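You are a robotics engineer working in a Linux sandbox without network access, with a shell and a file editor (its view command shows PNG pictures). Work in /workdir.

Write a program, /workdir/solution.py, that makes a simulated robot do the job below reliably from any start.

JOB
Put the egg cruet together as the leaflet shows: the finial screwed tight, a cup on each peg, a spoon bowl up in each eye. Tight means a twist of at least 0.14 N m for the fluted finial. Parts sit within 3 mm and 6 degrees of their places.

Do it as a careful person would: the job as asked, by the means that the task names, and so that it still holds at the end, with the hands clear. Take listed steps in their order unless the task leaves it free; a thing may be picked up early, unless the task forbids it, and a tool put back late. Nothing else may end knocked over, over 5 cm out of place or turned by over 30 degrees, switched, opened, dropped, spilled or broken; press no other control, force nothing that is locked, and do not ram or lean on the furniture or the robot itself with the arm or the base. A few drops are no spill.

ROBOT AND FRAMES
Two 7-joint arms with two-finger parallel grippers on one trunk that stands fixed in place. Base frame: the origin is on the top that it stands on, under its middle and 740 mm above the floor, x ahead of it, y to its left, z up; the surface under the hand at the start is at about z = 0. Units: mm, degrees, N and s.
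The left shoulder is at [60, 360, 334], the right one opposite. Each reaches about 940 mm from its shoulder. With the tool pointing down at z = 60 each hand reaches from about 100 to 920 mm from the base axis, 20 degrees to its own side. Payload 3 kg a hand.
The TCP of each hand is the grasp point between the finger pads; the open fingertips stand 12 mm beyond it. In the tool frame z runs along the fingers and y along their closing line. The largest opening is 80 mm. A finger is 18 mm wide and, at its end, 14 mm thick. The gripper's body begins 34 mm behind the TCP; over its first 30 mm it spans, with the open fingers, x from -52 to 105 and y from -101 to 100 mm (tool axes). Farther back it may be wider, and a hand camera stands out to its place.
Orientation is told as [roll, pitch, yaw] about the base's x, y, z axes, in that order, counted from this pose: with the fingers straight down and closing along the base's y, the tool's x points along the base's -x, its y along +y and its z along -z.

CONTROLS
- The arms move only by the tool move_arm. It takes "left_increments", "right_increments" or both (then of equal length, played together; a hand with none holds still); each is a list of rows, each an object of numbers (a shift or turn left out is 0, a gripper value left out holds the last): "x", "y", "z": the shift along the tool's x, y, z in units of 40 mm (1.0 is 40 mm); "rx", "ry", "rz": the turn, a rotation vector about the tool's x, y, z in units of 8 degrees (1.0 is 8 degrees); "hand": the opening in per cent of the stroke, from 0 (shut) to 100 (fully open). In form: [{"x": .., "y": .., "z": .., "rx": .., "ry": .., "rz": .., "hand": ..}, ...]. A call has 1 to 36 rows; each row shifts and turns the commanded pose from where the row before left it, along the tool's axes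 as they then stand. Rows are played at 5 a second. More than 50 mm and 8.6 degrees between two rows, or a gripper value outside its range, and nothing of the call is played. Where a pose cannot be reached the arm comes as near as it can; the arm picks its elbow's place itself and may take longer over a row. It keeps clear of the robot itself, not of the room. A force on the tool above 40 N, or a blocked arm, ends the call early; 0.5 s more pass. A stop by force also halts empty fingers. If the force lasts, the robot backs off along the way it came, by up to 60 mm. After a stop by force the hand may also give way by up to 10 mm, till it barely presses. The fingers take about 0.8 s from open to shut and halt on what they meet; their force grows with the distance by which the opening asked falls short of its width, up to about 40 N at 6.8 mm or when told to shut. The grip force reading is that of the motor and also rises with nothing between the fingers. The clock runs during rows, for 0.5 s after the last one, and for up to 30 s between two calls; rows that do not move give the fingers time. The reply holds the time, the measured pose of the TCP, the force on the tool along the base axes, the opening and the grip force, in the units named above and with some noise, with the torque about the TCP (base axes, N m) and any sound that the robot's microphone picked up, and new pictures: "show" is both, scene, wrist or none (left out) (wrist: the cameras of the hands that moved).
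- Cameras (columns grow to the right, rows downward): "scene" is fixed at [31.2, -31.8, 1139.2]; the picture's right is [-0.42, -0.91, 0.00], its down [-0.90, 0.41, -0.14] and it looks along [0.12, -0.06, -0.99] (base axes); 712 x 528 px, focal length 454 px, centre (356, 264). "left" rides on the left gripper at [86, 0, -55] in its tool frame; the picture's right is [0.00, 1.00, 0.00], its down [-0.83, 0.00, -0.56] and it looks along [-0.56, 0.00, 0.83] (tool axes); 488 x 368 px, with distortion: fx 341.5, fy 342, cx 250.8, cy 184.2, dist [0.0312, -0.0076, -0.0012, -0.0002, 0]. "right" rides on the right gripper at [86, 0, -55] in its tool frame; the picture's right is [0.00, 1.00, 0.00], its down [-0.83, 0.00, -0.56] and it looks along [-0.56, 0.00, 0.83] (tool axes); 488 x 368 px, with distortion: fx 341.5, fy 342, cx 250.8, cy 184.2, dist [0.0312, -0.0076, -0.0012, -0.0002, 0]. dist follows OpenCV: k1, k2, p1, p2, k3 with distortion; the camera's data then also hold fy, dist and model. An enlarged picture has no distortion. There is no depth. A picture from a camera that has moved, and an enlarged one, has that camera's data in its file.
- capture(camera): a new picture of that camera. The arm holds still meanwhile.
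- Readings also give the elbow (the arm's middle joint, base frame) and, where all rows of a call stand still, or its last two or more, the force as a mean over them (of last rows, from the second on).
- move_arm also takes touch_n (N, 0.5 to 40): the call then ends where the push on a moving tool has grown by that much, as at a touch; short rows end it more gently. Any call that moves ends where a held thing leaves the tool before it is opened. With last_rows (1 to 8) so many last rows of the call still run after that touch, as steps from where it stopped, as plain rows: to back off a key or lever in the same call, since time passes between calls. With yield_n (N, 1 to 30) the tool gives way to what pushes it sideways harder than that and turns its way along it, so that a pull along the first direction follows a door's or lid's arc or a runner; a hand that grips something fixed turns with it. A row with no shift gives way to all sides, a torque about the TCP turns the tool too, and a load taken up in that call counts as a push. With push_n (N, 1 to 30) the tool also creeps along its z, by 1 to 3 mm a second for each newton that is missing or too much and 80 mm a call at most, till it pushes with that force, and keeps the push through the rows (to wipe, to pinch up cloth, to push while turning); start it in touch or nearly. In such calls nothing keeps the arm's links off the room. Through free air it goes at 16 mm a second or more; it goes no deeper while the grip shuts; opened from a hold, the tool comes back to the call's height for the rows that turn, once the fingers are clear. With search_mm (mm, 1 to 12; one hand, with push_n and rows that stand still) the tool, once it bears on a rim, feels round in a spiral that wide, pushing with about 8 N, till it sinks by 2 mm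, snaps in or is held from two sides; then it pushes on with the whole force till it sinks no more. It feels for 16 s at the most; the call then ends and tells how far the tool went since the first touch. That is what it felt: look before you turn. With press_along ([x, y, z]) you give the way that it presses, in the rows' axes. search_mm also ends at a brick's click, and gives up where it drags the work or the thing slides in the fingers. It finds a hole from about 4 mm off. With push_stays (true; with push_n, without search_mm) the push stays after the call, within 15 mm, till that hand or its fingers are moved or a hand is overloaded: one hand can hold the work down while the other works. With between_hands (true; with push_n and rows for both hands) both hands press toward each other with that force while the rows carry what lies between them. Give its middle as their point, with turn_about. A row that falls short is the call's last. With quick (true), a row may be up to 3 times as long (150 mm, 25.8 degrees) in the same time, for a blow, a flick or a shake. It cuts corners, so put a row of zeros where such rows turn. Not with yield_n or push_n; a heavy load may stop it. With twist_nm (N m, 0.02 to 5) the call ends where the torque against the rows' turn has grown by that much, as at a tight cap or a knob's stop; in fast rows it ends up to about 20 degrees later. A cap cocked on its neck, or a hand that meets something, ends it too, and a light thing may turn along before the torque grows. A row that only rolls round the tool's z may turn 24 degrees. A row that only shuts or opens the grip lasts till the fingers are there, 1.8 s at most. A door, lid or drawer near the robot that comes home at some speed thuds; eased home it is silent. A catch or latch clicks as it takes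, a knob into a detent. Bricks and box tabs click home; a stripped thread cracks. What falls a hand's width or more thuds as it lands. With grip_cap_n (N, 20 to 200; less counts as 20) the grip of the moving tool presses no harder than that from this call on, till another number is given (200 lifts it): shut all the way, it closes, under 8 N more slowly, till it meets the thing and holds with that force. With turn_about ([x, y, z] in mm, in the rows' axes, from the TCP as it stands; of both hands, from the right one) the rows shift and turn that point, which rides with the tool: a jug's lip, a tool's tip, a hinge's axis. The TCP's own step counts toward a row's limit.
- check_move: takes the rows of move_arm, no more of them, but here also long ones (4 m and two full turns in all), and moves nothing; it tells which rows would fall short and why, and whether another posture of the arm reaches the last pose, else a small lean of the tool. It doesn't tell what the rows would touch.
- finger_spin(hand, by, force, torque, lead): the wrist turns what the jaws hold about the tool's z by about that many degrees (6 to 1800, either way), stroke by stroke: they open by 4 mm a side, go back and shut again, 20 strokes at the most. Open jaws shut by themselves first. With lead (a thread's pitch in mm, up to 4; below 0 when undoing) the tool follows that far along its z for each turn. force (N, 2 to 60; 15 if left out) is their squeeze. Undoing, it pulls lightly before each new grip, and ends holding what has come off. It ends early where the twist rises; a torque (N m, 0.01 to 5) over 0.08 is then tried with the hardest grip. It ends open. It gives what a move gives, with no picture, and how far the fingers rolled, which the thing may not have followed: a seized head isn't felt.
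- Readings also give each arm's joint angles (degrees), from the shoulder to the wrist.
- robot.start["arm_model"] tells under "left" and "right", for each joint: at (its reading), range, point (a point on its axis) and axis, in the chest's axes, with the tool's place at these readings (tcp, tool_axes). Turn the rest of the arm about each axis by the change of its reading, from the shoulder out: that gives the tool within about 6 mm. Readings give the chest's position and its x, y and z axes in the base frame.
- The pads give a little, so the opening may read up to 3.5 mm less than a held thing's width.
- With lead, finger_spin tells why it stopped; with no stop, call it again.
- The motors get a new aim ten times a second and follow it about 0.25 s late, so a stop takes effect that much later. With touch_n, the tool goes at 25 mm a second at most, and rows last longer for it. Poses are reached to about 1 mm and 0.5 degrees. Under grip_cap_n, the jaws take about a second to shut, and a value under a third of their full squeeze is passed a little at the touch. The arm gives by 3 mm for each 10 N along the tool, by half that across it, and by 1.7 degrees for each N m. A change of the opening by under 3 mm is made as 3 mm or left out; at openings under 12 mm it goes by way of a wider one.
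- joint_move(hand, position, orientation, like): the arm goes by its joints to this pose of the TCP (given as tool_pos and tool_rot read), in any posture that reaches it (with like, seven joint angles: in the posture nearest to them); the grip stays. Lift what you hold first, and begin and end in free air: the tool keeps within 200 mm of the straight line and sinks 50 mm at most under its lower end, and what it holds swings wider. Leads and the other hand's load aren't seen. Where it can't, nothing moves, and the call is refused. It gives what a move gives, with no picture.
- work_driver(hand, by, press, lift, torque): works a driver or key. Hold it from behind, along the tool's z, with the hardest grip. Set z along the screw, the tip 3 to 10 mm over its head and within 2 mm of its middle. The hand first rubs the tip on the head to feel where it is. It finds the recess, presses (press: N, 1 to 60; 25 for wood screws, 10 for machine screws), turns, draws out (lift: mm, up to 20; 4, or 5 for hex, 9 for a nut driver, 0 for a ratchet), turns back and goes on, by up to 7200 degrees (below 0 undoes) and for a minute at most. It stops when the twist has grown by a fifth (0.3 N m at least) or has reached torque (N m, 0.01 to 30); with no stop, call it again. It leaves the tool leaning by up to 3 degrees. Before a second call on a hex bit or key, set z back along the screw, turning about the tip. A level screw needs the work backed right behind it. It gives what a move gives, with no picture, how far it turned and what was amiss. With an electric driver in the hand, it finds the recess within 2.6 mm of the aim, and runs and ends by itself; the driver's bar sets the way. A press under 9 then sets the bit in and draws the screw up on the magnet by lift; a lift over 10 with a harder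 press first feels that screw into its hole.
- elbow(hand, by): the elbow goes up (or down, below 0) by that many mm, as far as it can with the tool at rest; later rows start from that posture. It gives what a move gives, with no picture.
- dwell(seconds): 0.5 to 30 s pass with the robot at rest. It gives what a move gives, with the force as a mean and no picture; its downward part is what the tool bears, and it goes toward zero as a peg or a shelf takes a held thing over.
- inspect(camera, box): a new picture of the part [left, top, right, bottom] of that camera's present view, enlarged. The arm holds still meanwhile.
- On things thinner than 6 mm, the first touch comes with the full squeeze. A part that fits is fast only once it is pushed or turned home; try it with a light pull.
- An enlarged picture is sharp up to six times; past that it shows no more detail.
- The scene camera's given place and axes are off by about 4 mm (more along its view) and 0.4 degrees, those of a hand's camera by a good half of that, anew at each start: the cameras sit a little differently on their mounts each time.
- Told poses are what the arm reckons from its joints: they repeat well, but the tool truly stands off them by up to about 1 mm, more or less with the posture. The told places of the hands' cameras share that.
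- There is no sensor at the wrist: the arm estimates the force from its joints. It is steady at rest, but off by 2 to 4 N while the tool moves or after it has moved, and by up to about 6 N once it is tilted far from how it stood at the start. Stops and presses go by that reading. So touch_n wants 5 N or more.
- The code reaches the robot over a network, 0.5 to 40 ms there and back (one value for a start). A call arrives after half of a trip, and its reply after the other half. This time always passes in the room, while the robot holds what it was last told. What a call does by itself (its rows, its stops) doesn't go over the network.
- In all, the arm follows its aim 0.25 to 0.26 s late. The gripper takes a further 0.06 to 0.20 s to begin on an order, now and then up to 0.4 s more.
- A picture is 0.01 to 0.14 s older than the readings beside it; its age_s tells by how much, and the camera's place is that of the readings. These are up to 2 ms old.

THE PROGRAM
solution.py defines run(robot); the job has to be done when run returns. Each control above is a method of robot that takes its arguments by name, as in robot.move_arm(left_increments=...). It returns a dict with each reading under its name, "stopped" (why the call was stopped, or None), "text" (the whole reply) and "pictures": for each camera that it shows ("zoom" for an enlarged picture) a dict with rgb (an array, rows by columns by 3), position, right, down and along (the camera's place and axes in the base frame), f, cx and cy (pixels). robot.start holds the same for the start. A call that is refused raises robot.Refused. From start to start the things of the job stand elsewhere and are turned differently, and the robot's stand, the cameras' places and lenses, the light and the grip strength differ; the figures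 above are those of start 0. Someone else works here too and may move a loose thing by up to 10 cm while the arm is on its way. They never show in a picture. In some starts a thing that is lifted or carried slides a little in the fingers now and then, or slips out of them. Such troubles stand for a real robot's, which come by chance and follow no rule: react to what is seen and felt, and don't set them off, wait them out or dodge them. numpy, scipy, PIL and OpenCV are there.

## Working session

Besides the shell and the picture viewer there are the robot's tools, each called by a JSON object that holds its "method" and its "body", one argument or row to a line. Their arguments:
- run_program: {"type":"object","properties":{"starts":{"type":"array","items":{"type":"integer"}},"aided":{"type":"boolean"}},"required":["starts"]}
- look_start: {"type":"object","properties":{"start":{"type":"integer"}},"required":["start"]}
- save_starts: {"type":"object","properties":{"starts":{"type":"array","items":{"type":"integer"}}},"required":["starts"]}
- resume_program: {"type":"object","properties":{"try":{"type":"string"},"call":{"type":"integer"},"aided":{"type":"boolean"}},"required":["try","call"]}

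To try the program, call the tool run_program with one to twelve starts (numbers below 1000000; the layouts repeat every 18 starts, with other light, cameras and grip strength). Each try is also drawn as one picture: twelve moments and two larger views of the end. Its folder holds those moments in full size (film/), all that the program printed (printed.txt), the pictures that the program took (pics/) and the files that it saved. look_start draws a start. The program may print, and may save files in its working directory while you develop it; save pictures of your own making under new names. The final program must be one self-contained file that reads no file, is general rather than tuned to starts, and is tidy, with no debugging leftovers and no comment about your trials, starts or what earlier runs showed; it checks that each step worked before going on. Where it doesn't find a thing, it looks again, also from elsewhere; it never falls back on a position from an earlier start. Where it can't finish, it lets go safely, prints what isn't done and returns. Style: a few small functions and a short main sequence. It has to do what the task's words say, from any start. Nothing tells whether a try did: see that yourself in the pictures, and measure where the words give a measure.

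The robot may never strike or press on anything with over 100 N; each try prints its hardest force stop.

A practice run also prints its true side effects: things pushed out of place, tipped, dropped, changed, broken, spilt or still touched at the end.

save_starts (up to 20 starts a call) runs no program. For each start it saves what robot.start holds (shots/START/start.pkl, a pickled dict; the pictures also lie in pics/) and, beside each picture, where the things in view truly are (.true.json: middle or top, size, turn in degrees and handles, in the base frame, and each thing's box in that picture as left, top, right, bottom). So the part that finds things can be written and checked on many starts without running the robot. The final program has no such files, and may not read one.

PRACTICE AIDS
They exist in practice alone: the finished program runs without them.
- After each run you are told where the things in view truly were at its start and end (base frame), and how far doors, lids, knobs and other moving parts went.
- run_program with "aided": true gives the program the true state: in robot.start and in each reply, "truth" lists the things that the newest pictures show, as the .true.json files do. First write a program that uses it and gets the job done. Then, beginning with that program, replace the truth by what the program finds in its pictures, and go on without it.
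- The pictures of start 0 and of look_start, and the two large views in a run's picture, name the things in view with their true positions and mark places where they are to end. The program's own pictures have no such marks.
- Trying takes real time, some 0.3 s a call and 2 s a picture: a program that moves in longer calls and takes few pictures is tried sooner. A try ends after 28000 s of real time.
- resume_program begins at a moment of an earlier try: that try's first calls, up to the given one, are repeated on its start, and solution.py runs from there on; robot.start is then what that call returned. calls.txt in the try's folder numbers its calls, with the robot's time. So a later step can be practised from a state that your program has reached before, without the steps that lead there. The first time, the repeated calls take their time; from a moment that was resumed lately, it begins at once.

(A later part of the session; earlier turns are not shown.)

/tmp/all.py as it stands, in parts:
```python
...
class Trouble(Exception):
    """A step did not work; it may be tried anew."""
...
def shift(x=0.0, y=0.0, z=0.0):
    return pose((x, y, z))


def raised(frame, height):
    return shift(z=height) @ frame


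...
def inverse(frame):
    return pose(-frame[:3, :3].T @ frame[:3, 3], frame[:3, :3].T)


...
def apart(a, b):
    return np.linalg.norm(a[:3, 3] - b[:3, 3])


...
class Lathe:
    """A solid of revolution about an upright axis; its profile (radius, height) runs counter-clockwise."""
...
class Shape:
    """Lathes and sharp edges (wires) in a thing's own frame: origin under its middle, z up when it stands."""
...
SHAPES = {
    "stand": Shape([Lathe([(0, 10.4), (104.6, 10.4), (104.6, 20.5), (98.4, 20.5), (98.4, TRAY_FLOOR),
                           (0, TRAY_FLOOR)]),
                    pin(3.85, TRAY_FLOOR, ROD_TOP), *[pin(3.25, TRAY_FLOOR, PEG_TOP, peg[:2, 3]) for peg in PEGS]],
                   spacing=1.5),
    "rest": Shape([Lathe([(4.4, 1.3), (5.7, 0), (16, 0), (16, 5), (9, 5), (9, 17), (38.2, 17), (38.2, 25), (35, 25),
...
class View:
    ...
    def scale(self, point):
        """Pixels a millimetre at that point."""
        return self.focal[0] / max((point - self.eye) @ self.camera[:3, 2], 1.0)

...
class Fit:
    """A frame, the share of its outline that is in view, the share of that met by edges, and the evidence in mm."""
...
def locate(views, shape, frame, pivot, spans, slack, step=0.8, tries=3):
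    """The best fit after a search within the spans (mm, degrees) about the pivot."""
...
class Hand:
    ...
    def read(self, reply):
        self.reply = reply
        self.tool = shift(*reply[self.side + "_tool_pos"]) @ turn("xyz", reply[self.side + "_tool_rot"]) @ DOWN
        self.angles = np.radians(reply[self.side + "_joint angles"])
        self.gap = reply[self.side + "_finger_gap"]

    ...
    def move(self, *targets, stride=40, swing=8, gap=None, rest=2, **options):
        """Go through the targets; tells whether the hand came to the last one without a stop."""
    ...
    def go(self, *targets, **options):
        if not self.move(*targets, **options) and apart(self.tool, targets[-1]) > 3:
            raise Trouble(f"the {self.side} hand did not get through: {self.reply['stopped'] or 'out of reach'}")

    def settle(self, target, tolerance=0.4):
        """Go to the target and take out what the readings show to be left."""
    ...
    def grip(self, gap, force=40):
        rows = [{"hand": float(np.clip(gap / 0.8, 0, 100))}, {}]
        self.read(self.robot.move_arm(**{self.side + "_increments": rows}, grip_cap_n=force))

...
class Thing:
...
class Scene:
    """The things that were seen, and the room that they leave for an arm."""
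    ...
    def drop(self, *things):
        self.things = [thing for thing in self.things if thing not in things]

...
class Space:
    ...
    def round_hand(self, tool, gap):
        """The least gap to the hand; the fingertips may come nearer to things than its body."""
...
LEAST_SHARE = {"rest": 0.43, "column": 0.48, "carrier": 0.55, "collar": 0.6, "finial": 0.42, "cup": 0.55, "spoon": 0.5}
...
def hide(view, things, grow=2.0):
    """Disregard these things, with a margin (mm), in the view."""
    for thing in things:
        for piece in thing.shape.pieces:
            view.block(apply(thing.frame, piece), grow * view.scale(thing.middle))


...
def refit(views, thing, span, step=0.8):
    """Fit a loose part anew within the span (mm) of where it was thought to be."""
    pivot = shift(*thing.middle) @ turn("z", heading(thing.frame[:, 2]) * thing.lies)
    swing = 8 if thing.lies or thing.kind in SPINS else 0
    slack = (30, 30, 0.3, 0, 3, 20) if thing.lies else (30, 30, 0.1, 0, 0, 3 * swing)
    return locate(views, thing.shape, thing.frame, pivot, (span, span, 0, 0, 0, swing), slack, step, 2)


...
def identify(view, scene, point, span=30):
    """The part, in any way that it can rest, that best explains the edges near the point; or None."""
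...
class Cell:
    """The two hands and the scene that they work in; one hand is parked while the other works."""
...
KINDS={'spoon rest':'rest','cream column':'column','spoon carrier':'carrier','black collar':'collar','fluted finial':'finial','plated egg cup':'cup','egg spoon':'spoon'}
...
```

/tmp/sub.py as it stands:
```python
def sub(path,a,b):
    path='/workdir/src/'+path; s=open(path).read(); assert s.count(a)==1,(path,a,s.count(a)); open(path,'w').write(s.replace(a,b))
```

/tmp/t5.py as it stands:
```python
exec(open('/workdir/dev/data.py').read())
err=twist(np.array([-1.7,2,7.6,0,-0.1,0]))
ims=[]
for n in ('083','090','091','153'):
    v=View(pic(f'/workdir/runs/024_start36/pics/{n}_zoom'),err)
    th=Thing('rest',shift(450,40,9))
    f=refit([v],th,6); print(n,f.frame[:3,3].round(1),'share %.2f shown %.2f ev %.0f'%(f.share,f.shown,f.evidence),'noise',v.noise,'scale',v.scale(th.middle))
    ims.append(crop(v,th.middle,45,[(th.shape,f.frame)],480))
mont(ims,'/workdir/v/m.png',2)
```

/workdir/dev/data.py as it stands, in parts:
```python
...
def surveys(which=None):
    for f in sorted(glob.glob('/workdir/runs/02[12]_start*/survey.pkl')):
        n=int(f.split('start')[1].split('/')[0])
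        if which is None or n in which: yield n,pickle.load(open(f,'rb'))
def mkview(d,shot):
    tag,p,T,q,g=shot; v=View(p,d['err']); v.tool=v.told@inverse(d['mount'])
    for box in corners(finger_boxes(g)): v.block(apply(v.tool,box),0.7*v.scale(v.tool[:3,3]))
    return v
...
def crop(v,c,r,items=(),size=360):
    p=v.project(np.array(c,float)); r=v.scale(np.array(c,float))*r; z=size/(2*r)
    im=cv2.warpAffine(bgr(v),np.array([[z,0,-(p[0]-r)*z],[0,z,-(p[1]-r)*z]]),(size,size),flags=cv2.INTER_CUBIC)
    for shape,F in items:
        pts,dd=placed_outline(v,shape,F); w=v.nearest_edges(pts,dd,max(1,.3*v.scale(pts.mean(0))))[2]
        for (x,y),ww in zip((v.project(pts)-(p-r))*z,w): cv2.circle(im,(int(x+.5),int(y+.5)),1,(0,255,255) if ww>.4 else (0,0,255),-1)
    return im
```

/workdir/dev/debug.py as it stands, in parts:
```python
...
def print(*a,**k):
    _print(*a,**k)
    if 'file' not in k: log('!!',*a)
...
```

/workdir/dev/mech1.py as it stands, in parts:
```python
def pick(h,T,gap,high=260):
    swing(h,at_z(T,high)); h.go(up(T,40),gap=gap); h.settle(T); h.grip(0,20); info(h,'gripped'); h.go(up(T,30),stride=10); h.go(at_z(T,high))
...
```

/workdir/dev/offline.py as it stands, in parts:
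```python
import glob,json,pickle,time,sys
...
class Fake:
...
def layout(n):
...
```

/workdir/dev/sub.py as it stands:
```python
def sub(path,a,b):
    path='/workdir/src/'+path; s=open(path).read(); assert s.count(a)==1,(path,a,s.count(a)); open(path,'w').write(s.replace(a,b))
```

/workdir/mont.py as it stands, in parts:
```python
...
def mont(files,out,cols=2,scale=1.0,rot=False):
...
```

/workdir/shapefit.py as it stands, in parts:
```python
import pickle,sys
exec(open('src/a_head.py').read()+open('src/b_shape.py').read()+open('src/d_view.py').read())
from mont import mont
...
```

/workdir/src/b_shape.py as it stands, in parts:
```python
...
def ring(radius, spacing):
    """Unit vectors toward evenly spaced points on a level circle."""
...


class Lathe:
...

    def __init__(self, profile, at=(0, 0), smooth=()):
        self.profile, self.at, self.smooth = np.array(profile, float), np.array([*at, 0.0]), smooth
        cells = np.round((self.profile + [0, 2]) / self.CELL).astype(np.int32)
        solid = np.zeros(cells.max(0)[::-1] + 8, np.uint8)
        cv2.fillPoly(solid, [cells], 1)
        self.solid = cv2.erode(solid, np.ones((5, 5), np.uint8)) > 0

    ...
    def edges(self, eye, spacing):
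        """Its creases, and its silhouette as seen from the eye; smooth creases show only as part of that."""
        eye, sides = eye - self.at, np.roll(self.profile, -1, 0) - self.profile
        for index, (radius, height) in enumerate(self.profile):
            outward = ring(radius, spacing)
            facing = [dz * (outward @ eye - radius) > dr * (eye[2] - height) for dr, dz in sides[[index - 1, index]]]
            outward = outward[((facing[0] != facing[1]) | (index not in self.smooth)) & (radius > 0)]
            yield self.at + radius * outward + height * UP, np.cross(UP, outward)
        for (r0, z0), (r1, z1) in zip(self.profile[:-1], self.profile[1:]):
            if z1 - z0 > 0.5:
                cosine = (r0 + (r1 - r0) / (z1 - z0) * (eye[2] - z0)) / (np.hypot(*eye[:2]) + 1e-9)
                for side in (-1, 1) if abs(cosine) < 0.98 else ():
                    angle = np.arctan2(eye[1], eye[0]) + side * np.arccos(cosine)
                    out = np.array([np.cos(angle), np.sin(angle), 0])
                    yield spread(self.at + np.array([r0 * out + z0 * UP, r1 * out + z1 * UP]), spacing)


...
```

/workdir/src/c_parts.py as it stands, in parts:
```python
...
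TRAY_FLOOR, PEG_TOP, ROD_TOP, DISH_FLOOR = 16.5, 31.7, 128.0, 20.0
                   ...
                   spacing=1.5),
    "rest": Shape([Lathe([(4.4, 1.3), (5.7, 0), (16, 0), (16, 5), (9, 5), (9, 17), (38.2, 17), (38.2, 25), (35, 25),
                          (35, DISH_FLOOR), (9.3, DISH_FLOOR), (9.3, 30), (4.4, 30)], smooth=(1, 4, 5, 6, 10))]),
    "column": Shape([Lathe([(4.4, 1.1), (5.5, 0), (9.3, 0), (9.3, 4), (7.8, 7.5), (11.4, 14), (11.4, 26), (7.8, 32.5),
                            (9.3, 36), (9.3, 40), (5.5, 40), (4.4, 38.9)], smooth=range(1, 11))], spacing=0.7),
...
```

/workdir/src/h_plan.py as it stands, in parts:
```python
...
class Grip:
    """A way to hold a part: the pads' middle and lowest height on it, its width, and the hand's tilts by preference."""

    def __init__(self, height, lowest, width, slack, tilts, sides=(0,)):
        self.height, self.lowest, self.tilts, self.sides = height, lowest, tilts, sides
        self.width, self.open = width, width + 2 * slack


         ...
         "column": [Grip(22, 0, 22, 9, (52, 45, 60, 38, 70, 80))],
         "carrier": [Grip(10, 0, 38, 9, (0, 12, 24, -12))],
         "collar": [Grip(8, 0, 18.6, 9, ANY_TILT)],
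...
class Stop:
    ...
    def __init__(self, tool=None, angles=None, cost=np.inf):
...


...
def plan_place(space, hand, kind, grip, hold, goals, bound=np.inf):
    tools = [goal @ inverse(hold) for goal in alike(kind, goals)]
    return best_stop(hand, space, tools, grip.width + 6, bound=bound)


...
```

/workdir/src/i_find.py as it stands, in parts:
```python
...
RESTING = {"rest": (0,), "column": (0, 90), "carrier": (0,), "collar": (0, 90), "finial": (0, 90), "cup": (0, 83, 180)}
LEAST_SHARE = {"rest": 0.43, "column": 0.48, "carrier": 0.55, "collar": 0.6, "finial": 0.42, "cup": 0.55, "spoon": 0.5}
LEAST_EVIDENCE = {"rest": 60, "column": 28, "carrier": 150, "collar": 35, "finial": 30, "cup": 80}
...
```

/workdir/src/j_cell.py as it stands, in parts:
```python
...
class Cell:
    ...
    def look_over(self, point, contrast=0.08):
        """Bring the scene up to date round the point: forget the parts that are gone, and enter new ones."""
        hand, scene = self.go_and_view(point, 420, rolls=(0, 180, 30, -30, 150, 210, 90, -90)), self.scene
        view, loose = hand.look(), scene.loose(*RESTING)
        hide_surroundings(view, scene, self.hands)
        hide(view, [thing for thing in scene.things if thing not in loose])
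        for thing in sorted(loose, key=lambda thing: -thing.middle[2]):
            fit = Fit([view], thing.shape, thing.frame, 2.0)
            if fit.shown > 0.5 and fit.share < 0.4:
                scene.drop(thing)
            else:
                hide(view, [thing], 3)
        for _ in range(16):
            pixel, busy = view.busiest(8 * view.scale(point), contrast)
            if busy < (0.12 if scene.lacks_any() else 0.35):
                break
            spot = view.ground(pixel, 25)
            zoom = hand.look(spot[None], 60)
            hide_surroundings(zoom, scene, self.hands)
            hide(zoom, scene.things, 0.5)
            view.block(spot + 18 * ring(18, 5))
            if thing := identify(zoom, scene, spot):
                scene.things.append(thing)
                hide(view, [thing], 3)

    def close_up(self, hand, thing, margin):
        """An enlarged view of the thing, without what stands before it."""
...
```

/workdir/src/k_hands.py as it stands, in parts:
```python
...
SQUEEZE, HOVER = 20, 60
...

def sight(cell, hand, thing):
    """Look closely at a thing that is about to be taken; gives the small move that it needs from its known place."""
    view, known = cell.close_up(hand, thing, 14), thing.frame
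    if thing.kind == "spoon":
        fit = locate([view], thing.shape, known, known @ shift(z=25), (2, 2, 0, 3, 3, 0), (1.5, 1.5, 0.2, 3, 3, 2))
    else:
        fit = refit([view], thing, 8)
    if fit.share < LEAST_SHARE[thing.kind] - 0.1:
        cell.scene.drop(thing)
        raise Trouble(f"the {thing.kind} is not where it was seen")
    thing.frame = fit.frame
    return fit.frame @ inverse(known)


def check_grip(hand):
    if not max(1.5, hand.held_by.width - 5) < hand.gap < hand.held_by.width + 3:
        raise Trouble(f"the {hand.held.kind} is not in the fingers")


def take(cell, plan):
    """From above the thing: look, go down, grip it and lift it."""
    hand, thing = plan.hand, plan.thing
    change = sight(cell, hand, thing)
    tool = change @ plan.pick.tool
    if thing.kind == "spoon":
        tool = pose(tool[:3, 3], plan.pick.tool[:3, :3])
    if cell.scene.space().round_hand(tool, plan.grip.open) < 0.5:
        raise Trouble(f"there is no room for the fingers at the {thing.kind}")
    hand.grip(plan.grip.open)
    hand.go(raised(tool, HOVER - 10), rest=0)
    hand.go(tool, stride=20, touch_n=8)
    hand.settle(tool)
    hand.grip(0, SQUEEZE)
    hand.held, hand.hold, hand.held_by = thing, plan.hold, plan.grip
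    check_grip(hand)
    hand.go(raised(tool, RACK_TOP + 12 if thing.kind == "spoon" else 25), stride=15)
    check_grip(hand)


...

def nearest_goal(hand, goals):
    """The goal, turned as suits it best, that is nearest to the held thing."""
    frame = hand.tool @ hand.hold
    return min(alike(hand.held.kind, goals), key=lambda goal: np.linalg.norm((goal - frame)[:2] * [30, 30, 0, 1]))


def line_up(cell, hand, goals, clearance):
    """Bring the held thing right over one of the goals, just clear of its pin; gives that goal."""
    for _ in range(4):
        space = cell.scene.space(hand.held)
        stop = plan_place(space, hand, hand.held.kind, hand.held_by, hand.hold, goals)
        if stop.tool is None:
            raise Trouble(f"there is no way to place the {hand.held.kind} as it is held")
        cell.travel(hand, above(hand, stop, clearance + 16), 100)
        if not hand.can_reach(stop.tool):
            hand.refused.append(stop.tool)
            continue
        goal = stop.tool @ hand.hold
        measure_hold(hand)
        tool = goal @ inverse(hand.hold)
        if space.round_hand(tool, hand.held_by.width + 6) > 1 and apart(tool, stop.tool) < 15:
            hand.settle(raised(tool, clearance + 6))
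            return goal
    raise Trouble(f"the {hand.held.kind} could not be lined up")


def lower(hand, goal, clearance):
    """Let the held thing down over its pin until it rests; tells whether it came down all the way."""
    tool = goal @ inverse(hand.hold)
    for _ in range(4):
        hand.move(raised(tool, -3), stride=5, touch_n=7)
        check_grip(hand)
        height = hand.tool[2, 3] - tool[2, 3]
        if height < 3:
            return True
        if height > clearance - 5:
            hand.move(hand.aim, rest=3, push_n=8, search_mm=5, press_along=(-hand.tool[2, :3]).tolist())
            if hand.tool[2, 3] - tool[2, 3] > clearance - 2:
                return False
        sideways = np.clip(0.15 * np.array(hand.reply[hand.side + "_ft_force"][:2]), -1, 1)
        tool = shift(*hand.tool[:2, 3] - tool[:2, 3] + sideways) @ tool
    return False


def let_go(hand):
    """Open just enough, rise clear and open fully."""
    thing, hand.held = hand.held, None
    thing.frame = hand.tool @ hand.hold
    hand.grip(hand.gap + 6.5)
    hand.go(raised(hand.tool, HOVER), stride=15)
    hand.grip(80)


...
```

View /workdir/v/m.png

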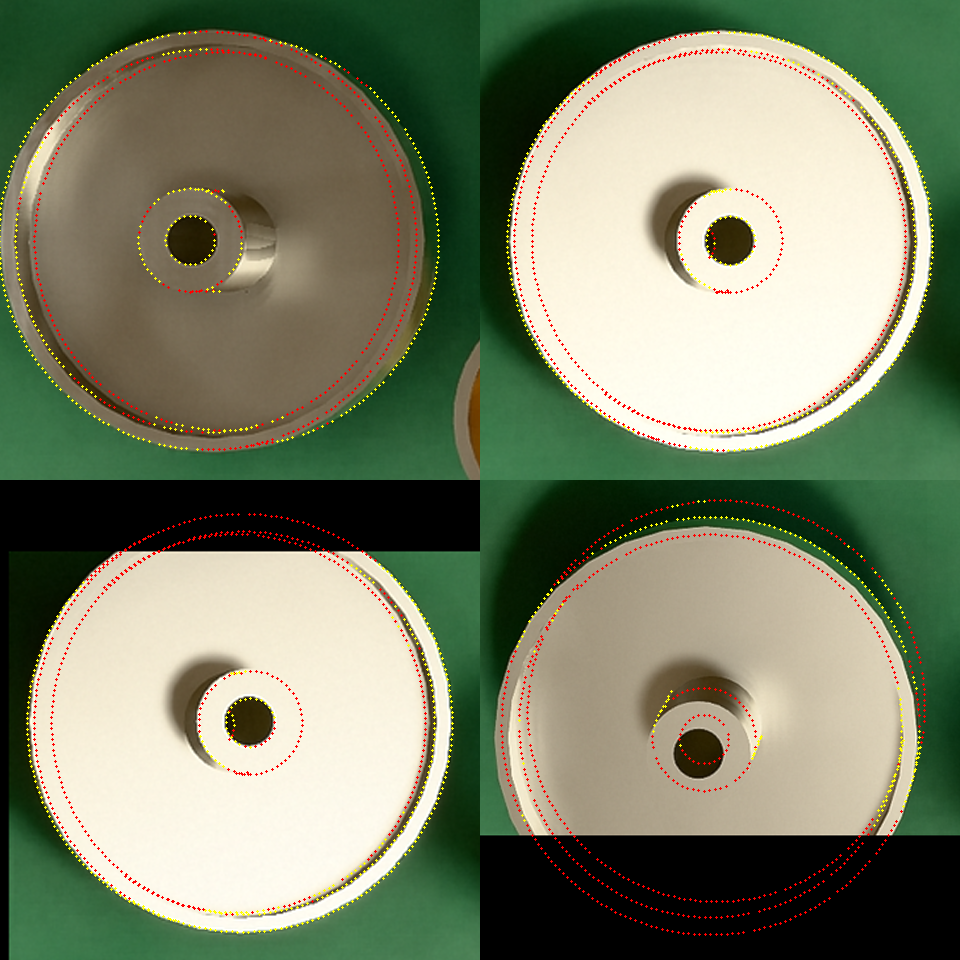

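```bash
cd /workdir && cat > /tmp/e1.py <<'E'
exec(open('/workdir/dev/sub.py').read())
sub('b_shape.py','''    def __init__(self, profile, at=(0, 0), smooth=()):
        self.profile, self.at, self.smooth = np.array(profile, float), np.array([*at, 0.0]), smooth''',
'''    def __init__(self, profile, at=(0, 0), smooth=(), faint=()):
        self.profile, self.at, self.smooth, self.faint = np.array(profile, float), np.array([*at, 0.0]), smooth, faint''')
sub('b_shape.py','''        """Its creases, and its silhouette as seen from the eye; smooth creases show only as part of that."""''',
'''        """Its creases and its silhouette; smooth creases show only as part of that, and faint ones count less."""''')
sub('b_shape.py','''            outward = ring(radius, spacing)
            facing''','''            outward = ring(radius, spacing * (3 if index in self.faint else 1))
            facing''')
sub('c_parts.py','''(9.3, 30), (4.4, 30)], smooth=(1, 4, 5, 6, 10))]),''','''(9.3, 30), (4.4, 30)],
                         smooth=(1, 4, 5, 6, 10), faint=(8, 9, 11))]),''')
sub('h_plan.py','''    def __init__(self, height, lowest, width, slack, tilts, sides=(0,)):
        self.height, self.lowest, self.tilts, self.sides = height, lowest, tilts, sides
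        self.width, self.open = width, width + 2 * slack''','''    def __init__(self, height, lowest, width, slack, tilts, sides=(0,), release=3.2):
        self.height, self.lowest, self.tilts, self.sides = height, lowest, tilts, sides
        self.width, self.open, self.released = width, width + 2 * slack, width + 2 * release''')
sub('h_plan.py','''[Grip(10, 0, 38, 9, (0, 12, 24, -12))]''','''[Grip(10, 0, 38, 18, (0, 12, 24, -12), release=18)]''')
sub('h_plan.py','''tools, grip.width + 6, bound=bound)''','''tools, grip.released, bound=bound)''')
sub('k_hands.py','''space.round_hand(tool, hand.held_by.width + 6) > 1''','''space.round_hand(tool, hand.held_by.released) > 1''')
sub('k_hands.py','''    hand.grip(hand.gap + 6.5)
''','''    hand.grip(hand.held_by.released)
''')
s=open('/workdir/src/k_hands.py').read()
a=s.index('def sight('); b=s.index('def check_grip')
s=s[:a]+s[b:]
a=s.index('def nearest_goal('); b=s.index('def line_up')
s=s[:a]+s[b:]
a=s.index('def lower('); b=s.index('def let_go')
s=s[:a]+'''def lower(hand, goal, clearance):
    """Let the held thing down over its pin until it rests; tells whether it came down all the way."""
    tool, searches = goal @ inverse(hand.hold), 0
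    while searches < 3:
        before = hand.tool[2, 3] - tool[2, 3]
        hand.move(raised(tool, -3), stride=5, touch_n=12)
        check_grip(hand)
        height = hand.tool[2, 3] - tool[2, 3]
        if height > 2.5 and (height > clearance - 4 or height > before - 3):
            hand.move(hand.aim, rest=3, push_n=10, search_mm=5, press_along=(-hand.tool[2, :3]).tolist())
            height, searches = hand.tool[2, 3] - tool[2, 3], searches + 1
        if height <= 2.5 or height > clearance - 2:
            return height <= 2.5
        tool = shift(*hand.tool[:2, 3] - tool[:2, 3]) @ tool
    return False


'''+s[b:]
open('/workdir/src/k_hands.py','w').write(s)
sub('k_hands.py','''    hand, thing = plan.hand, plan.thing
    change = sight(cell, hand, thing)
    tool = change @ plan.pick.tool
''','''    hand, thing, known = plan.hand, plan.thing, plan.thing.frame
    if not cell.confirm(hand, thing):
        raise Trouble(f"the {thing.kind} is not where it was seen")
    tool = thing.frame @ inverse(known) @ plan.pick.tool
''')
sub('k_hands.py','''    hand.go(tool, stride=20, touch_n=8)
    hand.settle(tool)
    hand.grip(0, SQUEEZE)''','''    if not hand.move(tool, stride=20, touch_n=9) and apart(hand.tool, tool) > 2:
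        hand.refused.append(plan.pick.tool)
        raise Trouble(f"the fingers met something at the {thing.kind}")
    hand.settle(tool)
    hand.grip(0, SQUEEZE)''')
sub('j_cell.py','''            if fit.shown > 0.5 and fit.share < 0.4:
                scene.drop(thing)
            else:
                hide(view, [thing], 3)''','''            if fit.shown < 0.6 or fit.share > 0.55 or self.confirm(hand, thing):
                hide(view, [thing], 3)''')
s=open('/workdir/src/j_cell.py').read()
s+='''
    def confirm(self, hand, thing):
        """Look closely whether a loose part is still near its known place; else forget it."""
        view, known = self.close_up(hand, thing, 14), thing.frame
        if thing.kind == "spoon":
            fit = locate([view], thing.shape, known, known @ shift(z=25), (2, 2, 0, 3, 3, 0), (1.5, 1.5, 0.2, 3, 3, 2))
        else:
            fit = refit([view], thing, 8)
        if fit.share < LEAST_SHARE[thing.kind] - 0.07:
            self.scene.drop(thing)
        thing.frame = fit.frame
        return thing in self.scene.things
'''
open('/workdir/src/j_cell.py','w').write(s)
E
python3 /tmp/e1.py && python3 /tmp/t5.py && cat > /tmp/t6.py <<'E'
exec(open('/workdir/dev/data.py').read())
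rng=np.random.default_rng(0); R={}
for n,d in surveys():
    for s in d['shots']:
        if s[0][0]!='zoom': continue
        t=[t for t in d['truth'] if (t['name'],tuple(t['centre']))==s[0][1]][0]; c=np.array(t['centre'])
        if KINDS[t['name']]!='rest': continue
        sc=Scene(); sc.things.append(Thing('board',d['stand']))
        v=mkview(d,s); th=identify(v,sc,c+rng.uniform(-25,25,3))
        if th is None: print(n,'none'); continue
        f=Fit([v],th.shape,th.frame); print(n,th.kind,(th.middle-c).round(1),'%.2f %.0f'%(f.share,f.evidence))
E
python3 /tmp/t6.py
```

```text
083 [450.2  40.    9. ] share 0.47 shown 1.00 ev 59 noise 0.007905273 scale 3.128704214628494
090 [450.3  37.9   9. ] share 0.48 shown 1.00 ev 68 noise 0.004622336 scale 3.0868719495198196
091 [450.6  37.9   9. ] share 0.53 shown 0.82 ev 78 noise 0.003679854 scale 3.0901689794720406
153 [446.2  40.5   9. ] share 0.37 shown 0.76 ev 8 noise 0.0043408847 scale 4.054192416158996
18 rest [-0.2  1.1  0. ] 0.54 93
19 rest [-0.2  2.   0. ] 0.53 86
20 rest [-0.9  0.5  0. ] 0.48 66
23 none
25 rest [-1.4  1.   0. ] 0.51 84
26 none
27 rest [ 0.  -0.8  0.1] 0.56 107
```

```bash
cd /workdir && cat > /tmp/t6.py <<'E'
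exec(open('/workdir/dev/data.py').read())
rng=np.random.default_rng(0); ims=[]
for n,d in surveys([20,23,26,27]):
    for s in d['shots']:
        if s[0][0]!='zoom': continue
        t=[t for t in d['truth'] if (t['name'],tuple(t['centre']))==s[0][1]][0]; c=np.array(t['centre'])
        if KINDS[t['name']]!='rest': continue
        v=mkview(d,s); th=Thing('rest',shift(c[0],c[1],t['foot_top_z'][0])); f=refit([v],th,4)
        print(n,(f.frame-th.frame)[:3,3].round(1),['%.2f'%Fit([v],th.shape,f.frame,tol).share for tol in (.3,.5,.8)],f.evidence,v.scale(c))
        ims.append(crop(v,c,42,[(th.shape,f.frame)],560))
mont(ims,'/workdir/v/m.png',2)
E
rm -f v/m.png; python3 /tmp/t6.py
```

```text
20 [-0.9  0.5  0. ] ['0.48', '0.62', '0.73'] 66.22916929742055 4.144163144511311
23 [-0.5 -0.8  0.1] ['0.44', '0.62', '0.76'] 47.28404804311606 4.102005174234312
26 [-1.  -0.7  0.1] ['0.46', '0.64', '0.77'] 55.17713923833679 4.183834328163879
27 [ 0.  -0.8  0.1] ['0.56', '0.71', '0.82'] 107.26603663337568 4.0940546829955
```

View /workdir/v/m.png

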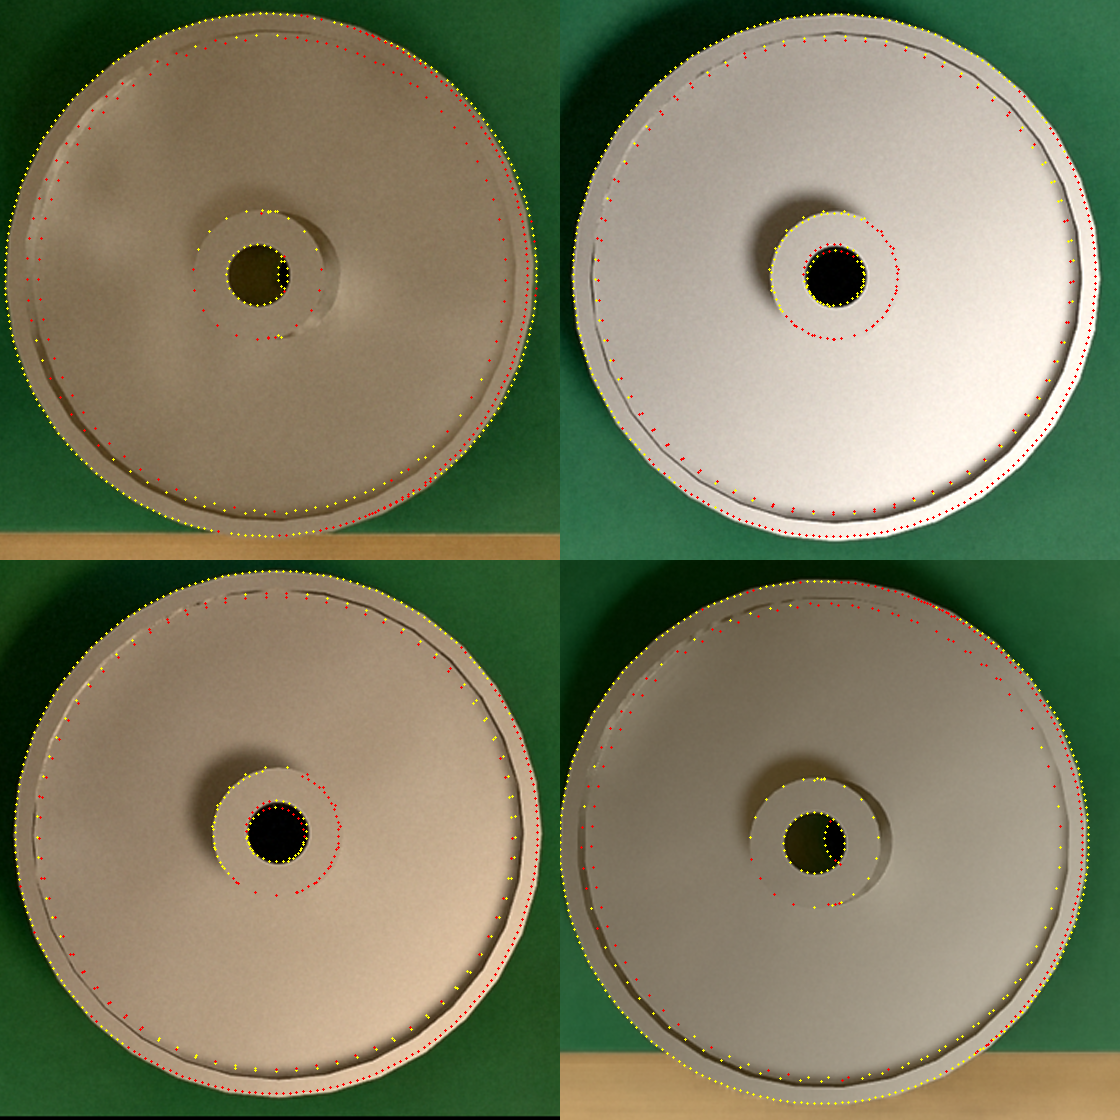

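```bash
cd /workdir && cat > /tmp/t7.py <<'E'
exec(open('/workdir/dev/data.py').read())
V=[]
for n,d in surveys():
    for s in d['shots']:
        if s[0][0]!='zoom': continue
        t=[t for t in d['truth'] if (t['name'],tuple(t['centre']))==s[0][1]][0]; c=np.array(t['centre'])
        if KINDS[t['name']]=='rest': V.append((mkview(d,s),shift(c[0],c[1],t['foot_top_z'][0]),t))
print(V[0][2])
for ro,ri in ((38.2,35),(38.4,35.4),(38.6,35.4),(38.6,35.8),(38.8,35.8),(38.6,36.1),(39,36.1)):
    SHAPES['rest']=Shape([Lathe([(4.4,1.3),(5.7,0),(16,0),(16,5),(9,5),(9,17),(ro,17),(ro,25),(ri,25),(ri,20),(9.3,20),(9.3,30),(4.4,30)],smooth=(1,4,5,6,10),faint=(8,9,11))])
    F=[refit([v],Thing('rest',f),3) for v,f,t in V]; print(ro,ri,['%.2f'%f.share for f in F])
E
python3 /tmp/t7.py
```

```text
{'name': 'spoon rest', 'centre': [450.0, 40.0, 24.0], 'size': [76.0, 76.0, 30.0], 'yaw': -90.0, 'tilt': 0, 'foot_top_z': [9.0, 39.0]}
38.2 35 ['0.54', '0.53', '0.48', '0.44', '0.51', '0.46', '0.56']
38.4 35.4 ['0.63', '0.60', '0.55', '0.65', '0.60', '0.67', '0.67']
38.6 35.4 ['0.63', '0.63', '0.61', '0.73', '0.64', '0.74', '0.68']
38.6 35.8 ['0.71', '0.72', '0.67', '0.77', '0.73', '0.79', '0.73']
38.8 35.8 ['0.60', '0.62', '0.60', '0.69', '0.66', '0.70', '0.62']
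38.6 36.1 ['0.71', '0.72', '0.68', '0.77', '0.73', '0.79', '0.74']
39 36.1 ['0.46', '0.48', '0.45', '0.53', '0.51', '0.54', '0.47']
```

```bash
cd /workdir && cat > /tmp/e2.py <<'E'
exec(open('/workdir/dev/sub.py').read())
s=open('/workdir/src/c_parts.py').read()
a=s.index('    "rest": Shape('); b=s.index('    "column": Shape(')
s=s[:a]+'''    "rest": Shape([Lathe([(4.4, 1.3), (5.7, 0), (16, 0), (16, 5), (9, 5), (9, 17), (38.55, 17), (38.55, 25), (35.9, 25),
                          (35.9, DISH_FLOOR), (9.3, DISH_FLOOR), (9.3, 30), (4.4, 30)],
                         smooth=(1, 4, 5, 6, 10), faint=(8, 9, 11))]),
'''+s[b:]
open('/workdir/src/c_parts.py','w').write(s)
sub('i_find.py','"rest": 0.43,','"rest": 0.48,')
sub('i_find.py','"carrier": 0.55,','"carrier": 0.5,')
E
python3 /tmp/e2.py && python3 /tmp/t5.py; ./build.sh dev/debug.py
```

```text
083 [450.2  40.7   9.1] share 0.55 shown 1.00 ev 103 noise 0.007905273 scale 3.128704214628494
090 [450.3  37.4   9. ] share 0.68 shown 1.00 ev 174 noise 0.004622336 scale 3.0868719495198196
091 [450.4  37.4   9. ] share 0.64 shown 0.81 ev 124 noise 0.003679854 scale 3.0901689794720406
153 [448.2  39.5   9. ] share 0.57 shown 0.73 ev 82 noise 0.0043408847 scale 4.054192416158996
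```

{"method": "run_program", "body": {
  "starts": [36,37,38]
}}

```text
start 36: the program ran to its end; ended at 809 s after 445 calls; force stops 0; side effects: none; picture: runs/025_start36/film.png
truly, at the start (base frame, mm): spoon rest middle [450.0, 40.0, 24.0], turned -90.0 degrees; cream column middle [356.0, 79.0, 29.0], turned 113.0 degrees; spoon carrier middle [442.0, -339.0, 17.0], turned -66.0 degrees; plated egg cup middle [273.0, 243.0, 36.0], turned 65.0 degrees; egg spoon middle [254.0, -365.0, 65.0], turned -90.0 degrees; plated egg cup middle [130.0, 158.0, 27.0], turned 52.0 degrees; egg spoon middle [254.0, -415.0, 65.0], turned -90.0 degrees; plated egg cup middle [438.0, 218.0, 36.0], turned -117.0 degrees; egg spoon middle [254.0, -465.0, 65.0], turned -90.0 degrees; plated egg cup middle [546.0, 272.0, 19.0], turned 4.0 degrees; egg spoon middle [314.0, -366.0, 65.0], turned -90.0 degrees; plated egg cup middle [481.0, 121.0, 36.0], turned 83.0 degrees; egg spoon middle [314.0, -415.0, 65.0], turned -90.0 degrees; plated egg cup middle [364.0, 200.0, 36.0], turned 132.0 degrees; egg spoon middle [314.0, -465.0, 65.0], turned -90.0 degrees; fluted finial middle [365.0, -329.0, 22.0], turned 37.0 degrees
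truly, at the end (base frame, mm): spoon rest middle [355.0, -120.0, 40.0], turned -60.0 degrees; cream column middle [355.0, -121.0, 75.0], turned 165.0 degrees; spoon carrier middle [444.0, -341.0, 17.0], turned -61.0 degrees; plated egg cup middle [273.0, 243.0, 36.0], turned 65.0 degrees; egg spoon middle [254.0, -365.0, 65.0], turned -90.0 degrees; plated egg cup middle [130.0, 158.0, 27.0], turned 52.0 degrees; egg spoon middle [254.0, -415.0, 65.0], turned -90.0 degrees; plated egg cup middle [438.0, 218.0, 36.0], turned -117.0 degrees; egg spoon middle [254.0, -465.0, 65.0], turned -90.0 degrees; plated egg cup middle [546.0, 272.0, 19.0], turned 4.0 degrees; egg spoon middle [314.0, -366.0, 65.0], turned -90.0 degrees; plated egg cup middle [481.0, 121.0, 36.0], turned 83.0 degrees; egg spoon middle [314.0, -415.0, 65.0], turned -90.0 degrees; plated egg cup middle [364.0, 200.0, 36.0], turned 132.0 degrees; egg spoon middle [314.0, -465.0, 65.0], turned -90.0 degrees; fluted finial middle [368.0, -327.0, 22.0], turned 29.0 degrees
carrier: the carrier is not in the fingers
carrier: the carrier is not in the fingers
carrier: the carrier is not in the fingers
carrier: the carrier is not in the fingers
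carrier: the carrier is not in the fingers
carrier: the carrier is not in the fingers
carrier: the carrier is not in the fingers
Not done: a carrier is not in its place

start 37: the program ran to its end; ended at 818 s after 473 calls; force stops 0; side effects: none; picture: runs/025_start37/film.png
truly, at the start (base frame, mm): spoon rest middle [450.0, 40.0, 24.0], turned -90.0 degrees; cream column middle [320.0, 46.0, 29.0], turned -151.0 degrees; spoon carrier middle [446.0, -324.0, 17.0], turned -72.0 degrees; plated egg cup middle [246.0, 224.0, 36.0], turned -100.0 degrees; egg spoon middle [254.0, -365.0, 65.0], turned -90.0 degrees; egg spoon middle [254.0, -415.0, 65.0], turned -90.0 degrees; plated egg cup middle [366.0, 123.0, 36.0], turned 175.0 degrees; egg spoon middle [254.0, -465.0, 65.0], turned -90.0 degrees; plated egg cup middle [331.0, 237.0, 36.0], turned 89.0 degrees; egg spoon middle [314.0, -366.0, 65.0], turned -90.0 degrees; plated egg cup middle [482.0, 263.0, 36.0], turned -47.0 degrees; egg spoon middle [314.0, -415.0, 65.0], turned -90.0 degrees; plated egg cup middle [400.0, 323.0, 18.0], turned -1.0 degrees; egg spoon middle [314.0, -465.0, 65.0], turned -90.0 degrees; fluted finial middle [355.0, -280.0, 29.0], turned -90.0 degrees; cruet leaflet middle [628.0, -97.0, 133.0], turned -88.0 degrees
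truly, at the end (base frame, mm): spoon rest middle [355.0, -120.0, 40.0], turned -60.0 degrees; cream column middle [355.0, -121.0, 75.0], turned -60.0 degrees; spoon carrier middle [447.0, -326.0, 17.0], turned -70.0 degrees; plated egg cup middle [246.0, 224.0, 36.0], turned -100.0 degrees; egg spoon middle [254.0, -365.0, 65.0], turned -90.0 degrees; egg spoon middle [254.0, -415.0, 65.0], turned -90.0 degrees; plated egg cup middle [366.0, 123.0, 36.0], turned 175.0 degrees; egg spoon middle [254.0, -465.0, 65.0], turned -90.0 degrees; plated egg cup middle [331.0, 237.0, 36.0], turned 89.0 degrees; egg spoon middle [314.0, -366.0, 65.0], turned -90.0 degrees; plated egg cup middle [482.0, 263.0, 36.0], turned -47.0 degrees; egg spoon middle [314.0, -415.0, 65.0], turned -90.0 degrees; plated egg cup middle [400.0, 323.0, 18.0], turned -1.0 degrees; egg spoon middle [314.0, -465.0, 65.0], turned -90.0 degrees; fluted finial middle [355.0, -280.0, 29.0], turned -90.0 degrees
carrier: the carrier is not in the fingers
carrier: the carrier is not in the fingers
carrier: the carrier is not in the fingers
carrier: the carrier is not in the fingers
carrier: the carrier is not in the fingers
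carrier: the carrier is not in the fingers
carrier: the carrier is not in the fingers
Not done: a carrier is not in its place

start 38: the program ran to its end; ended at 762 s after 433 calls; force stops 0; side effects: none; picture: runs/025_start38/film.png
truly, at the start (base frame, mm): spoon rest middle [464.0, 38.0, 24.0], turned 93.0 degrees; cream column middle [373.0, 15.0, 29.0], turned -54.0 degrees; spoon carrier middle [482.0, -313.0, 17.0], turned 6.0 degrees; black collar middle [284.0, 141.0, 16.0], turned 59.0 degrees; plated egg cup middle [110.0, 33.0, 27.0], turned 172.0 degrees; egg spoon middle [254.0, -365.0, 65.0], turned -90.0 degrees; plated egg cup middle [219.0, 226.0, 36.0], turned -172.0 degrees; egg spoon middle [254.0, -415.0, 65.0], turned -90.0 degrees; plated egg cup middle [332.0, 103.0, 36.0], turned 95.0 degrees; egg spoon middle [254.0, -465.0, 65.0], turned -90.0 degrees; plated egg cup middle [383.0, 249.0, 36.0], turned -91.0 degrees; egg spoon middle [314.0, -366.0, 65.0], turned -90.0 degrees; plated egg cup middle [501.0, 134.0, 36.0], turned -36.0 degrees; egg spoon middle [314.0, -415.0, 65.0], turned -90.0 degrees; plated egg cup middle [322.0, 274.0, 36.0], turned -10.0 degrees; egg spoon middle [314.0, -465.0, 65.0], turned -90.0 degrees
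truly, at the end (base frame, mm): spoon rest middle [355.0, -121.0, 40.0], turned 164.0 degrees; cream column middle [356.0, -120.0, 75.0], turned 30.0 degrees; spoon carrier middle [355.0, -120.0, 103.0], turned 30.0 degrees; black collar middle [355.0, -120.0, 118.0], turned -69.0 degrees; plated egg cup middle [110.0, 33.0, 27.0], turned 172.0 degrees; egg spoon middle [254.0, -365.0, 65.0], turned -90.0 degrees; plated egg cup middle [219.0, 226.0, 36.0], turned -172.0 degrees; egg spoon middle [254.0, -415.0, 65.0], turned -90.0 degrees; plated egg cup middle [332.0, 103.0, 36.0], turned 95.0 degrees; egg spoon middle [254.0, -465.0, 65.0], turned -90.0 degrees; plated egg cup middle [383.0, 249.0, 36.0], turned -91.0 degrees; egg spoon middle [314.0, -366.0, 65.0], turned -90.0 degrees; plated egg cup middle [501.0, 134.0, 36.0], turned -36.0 degrees; egg spoon middle [314.0, -415.0, 65.0], turned -90.0 degrees; plated egg cup middle [322.0, 274.0, 36.0], turned -10.0 degrees; egg spoon middle [314.0, -465.0, 65.0], turned -90.0 degrees
carrier: the carrier is not in the fingers
carrier: the carrier is not in the fingers
carrier: the carrier is not in the fingers
finial: there is no way to take the finial
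finial: there is no way to take the finial
finial: there is no way to take the finial
finial: there is no way to take the finial
finial: there is no way to take the finial
finial: there is no way to take the finial
finial: there is no way to take the finial
Not done: a finial is not in its place
```

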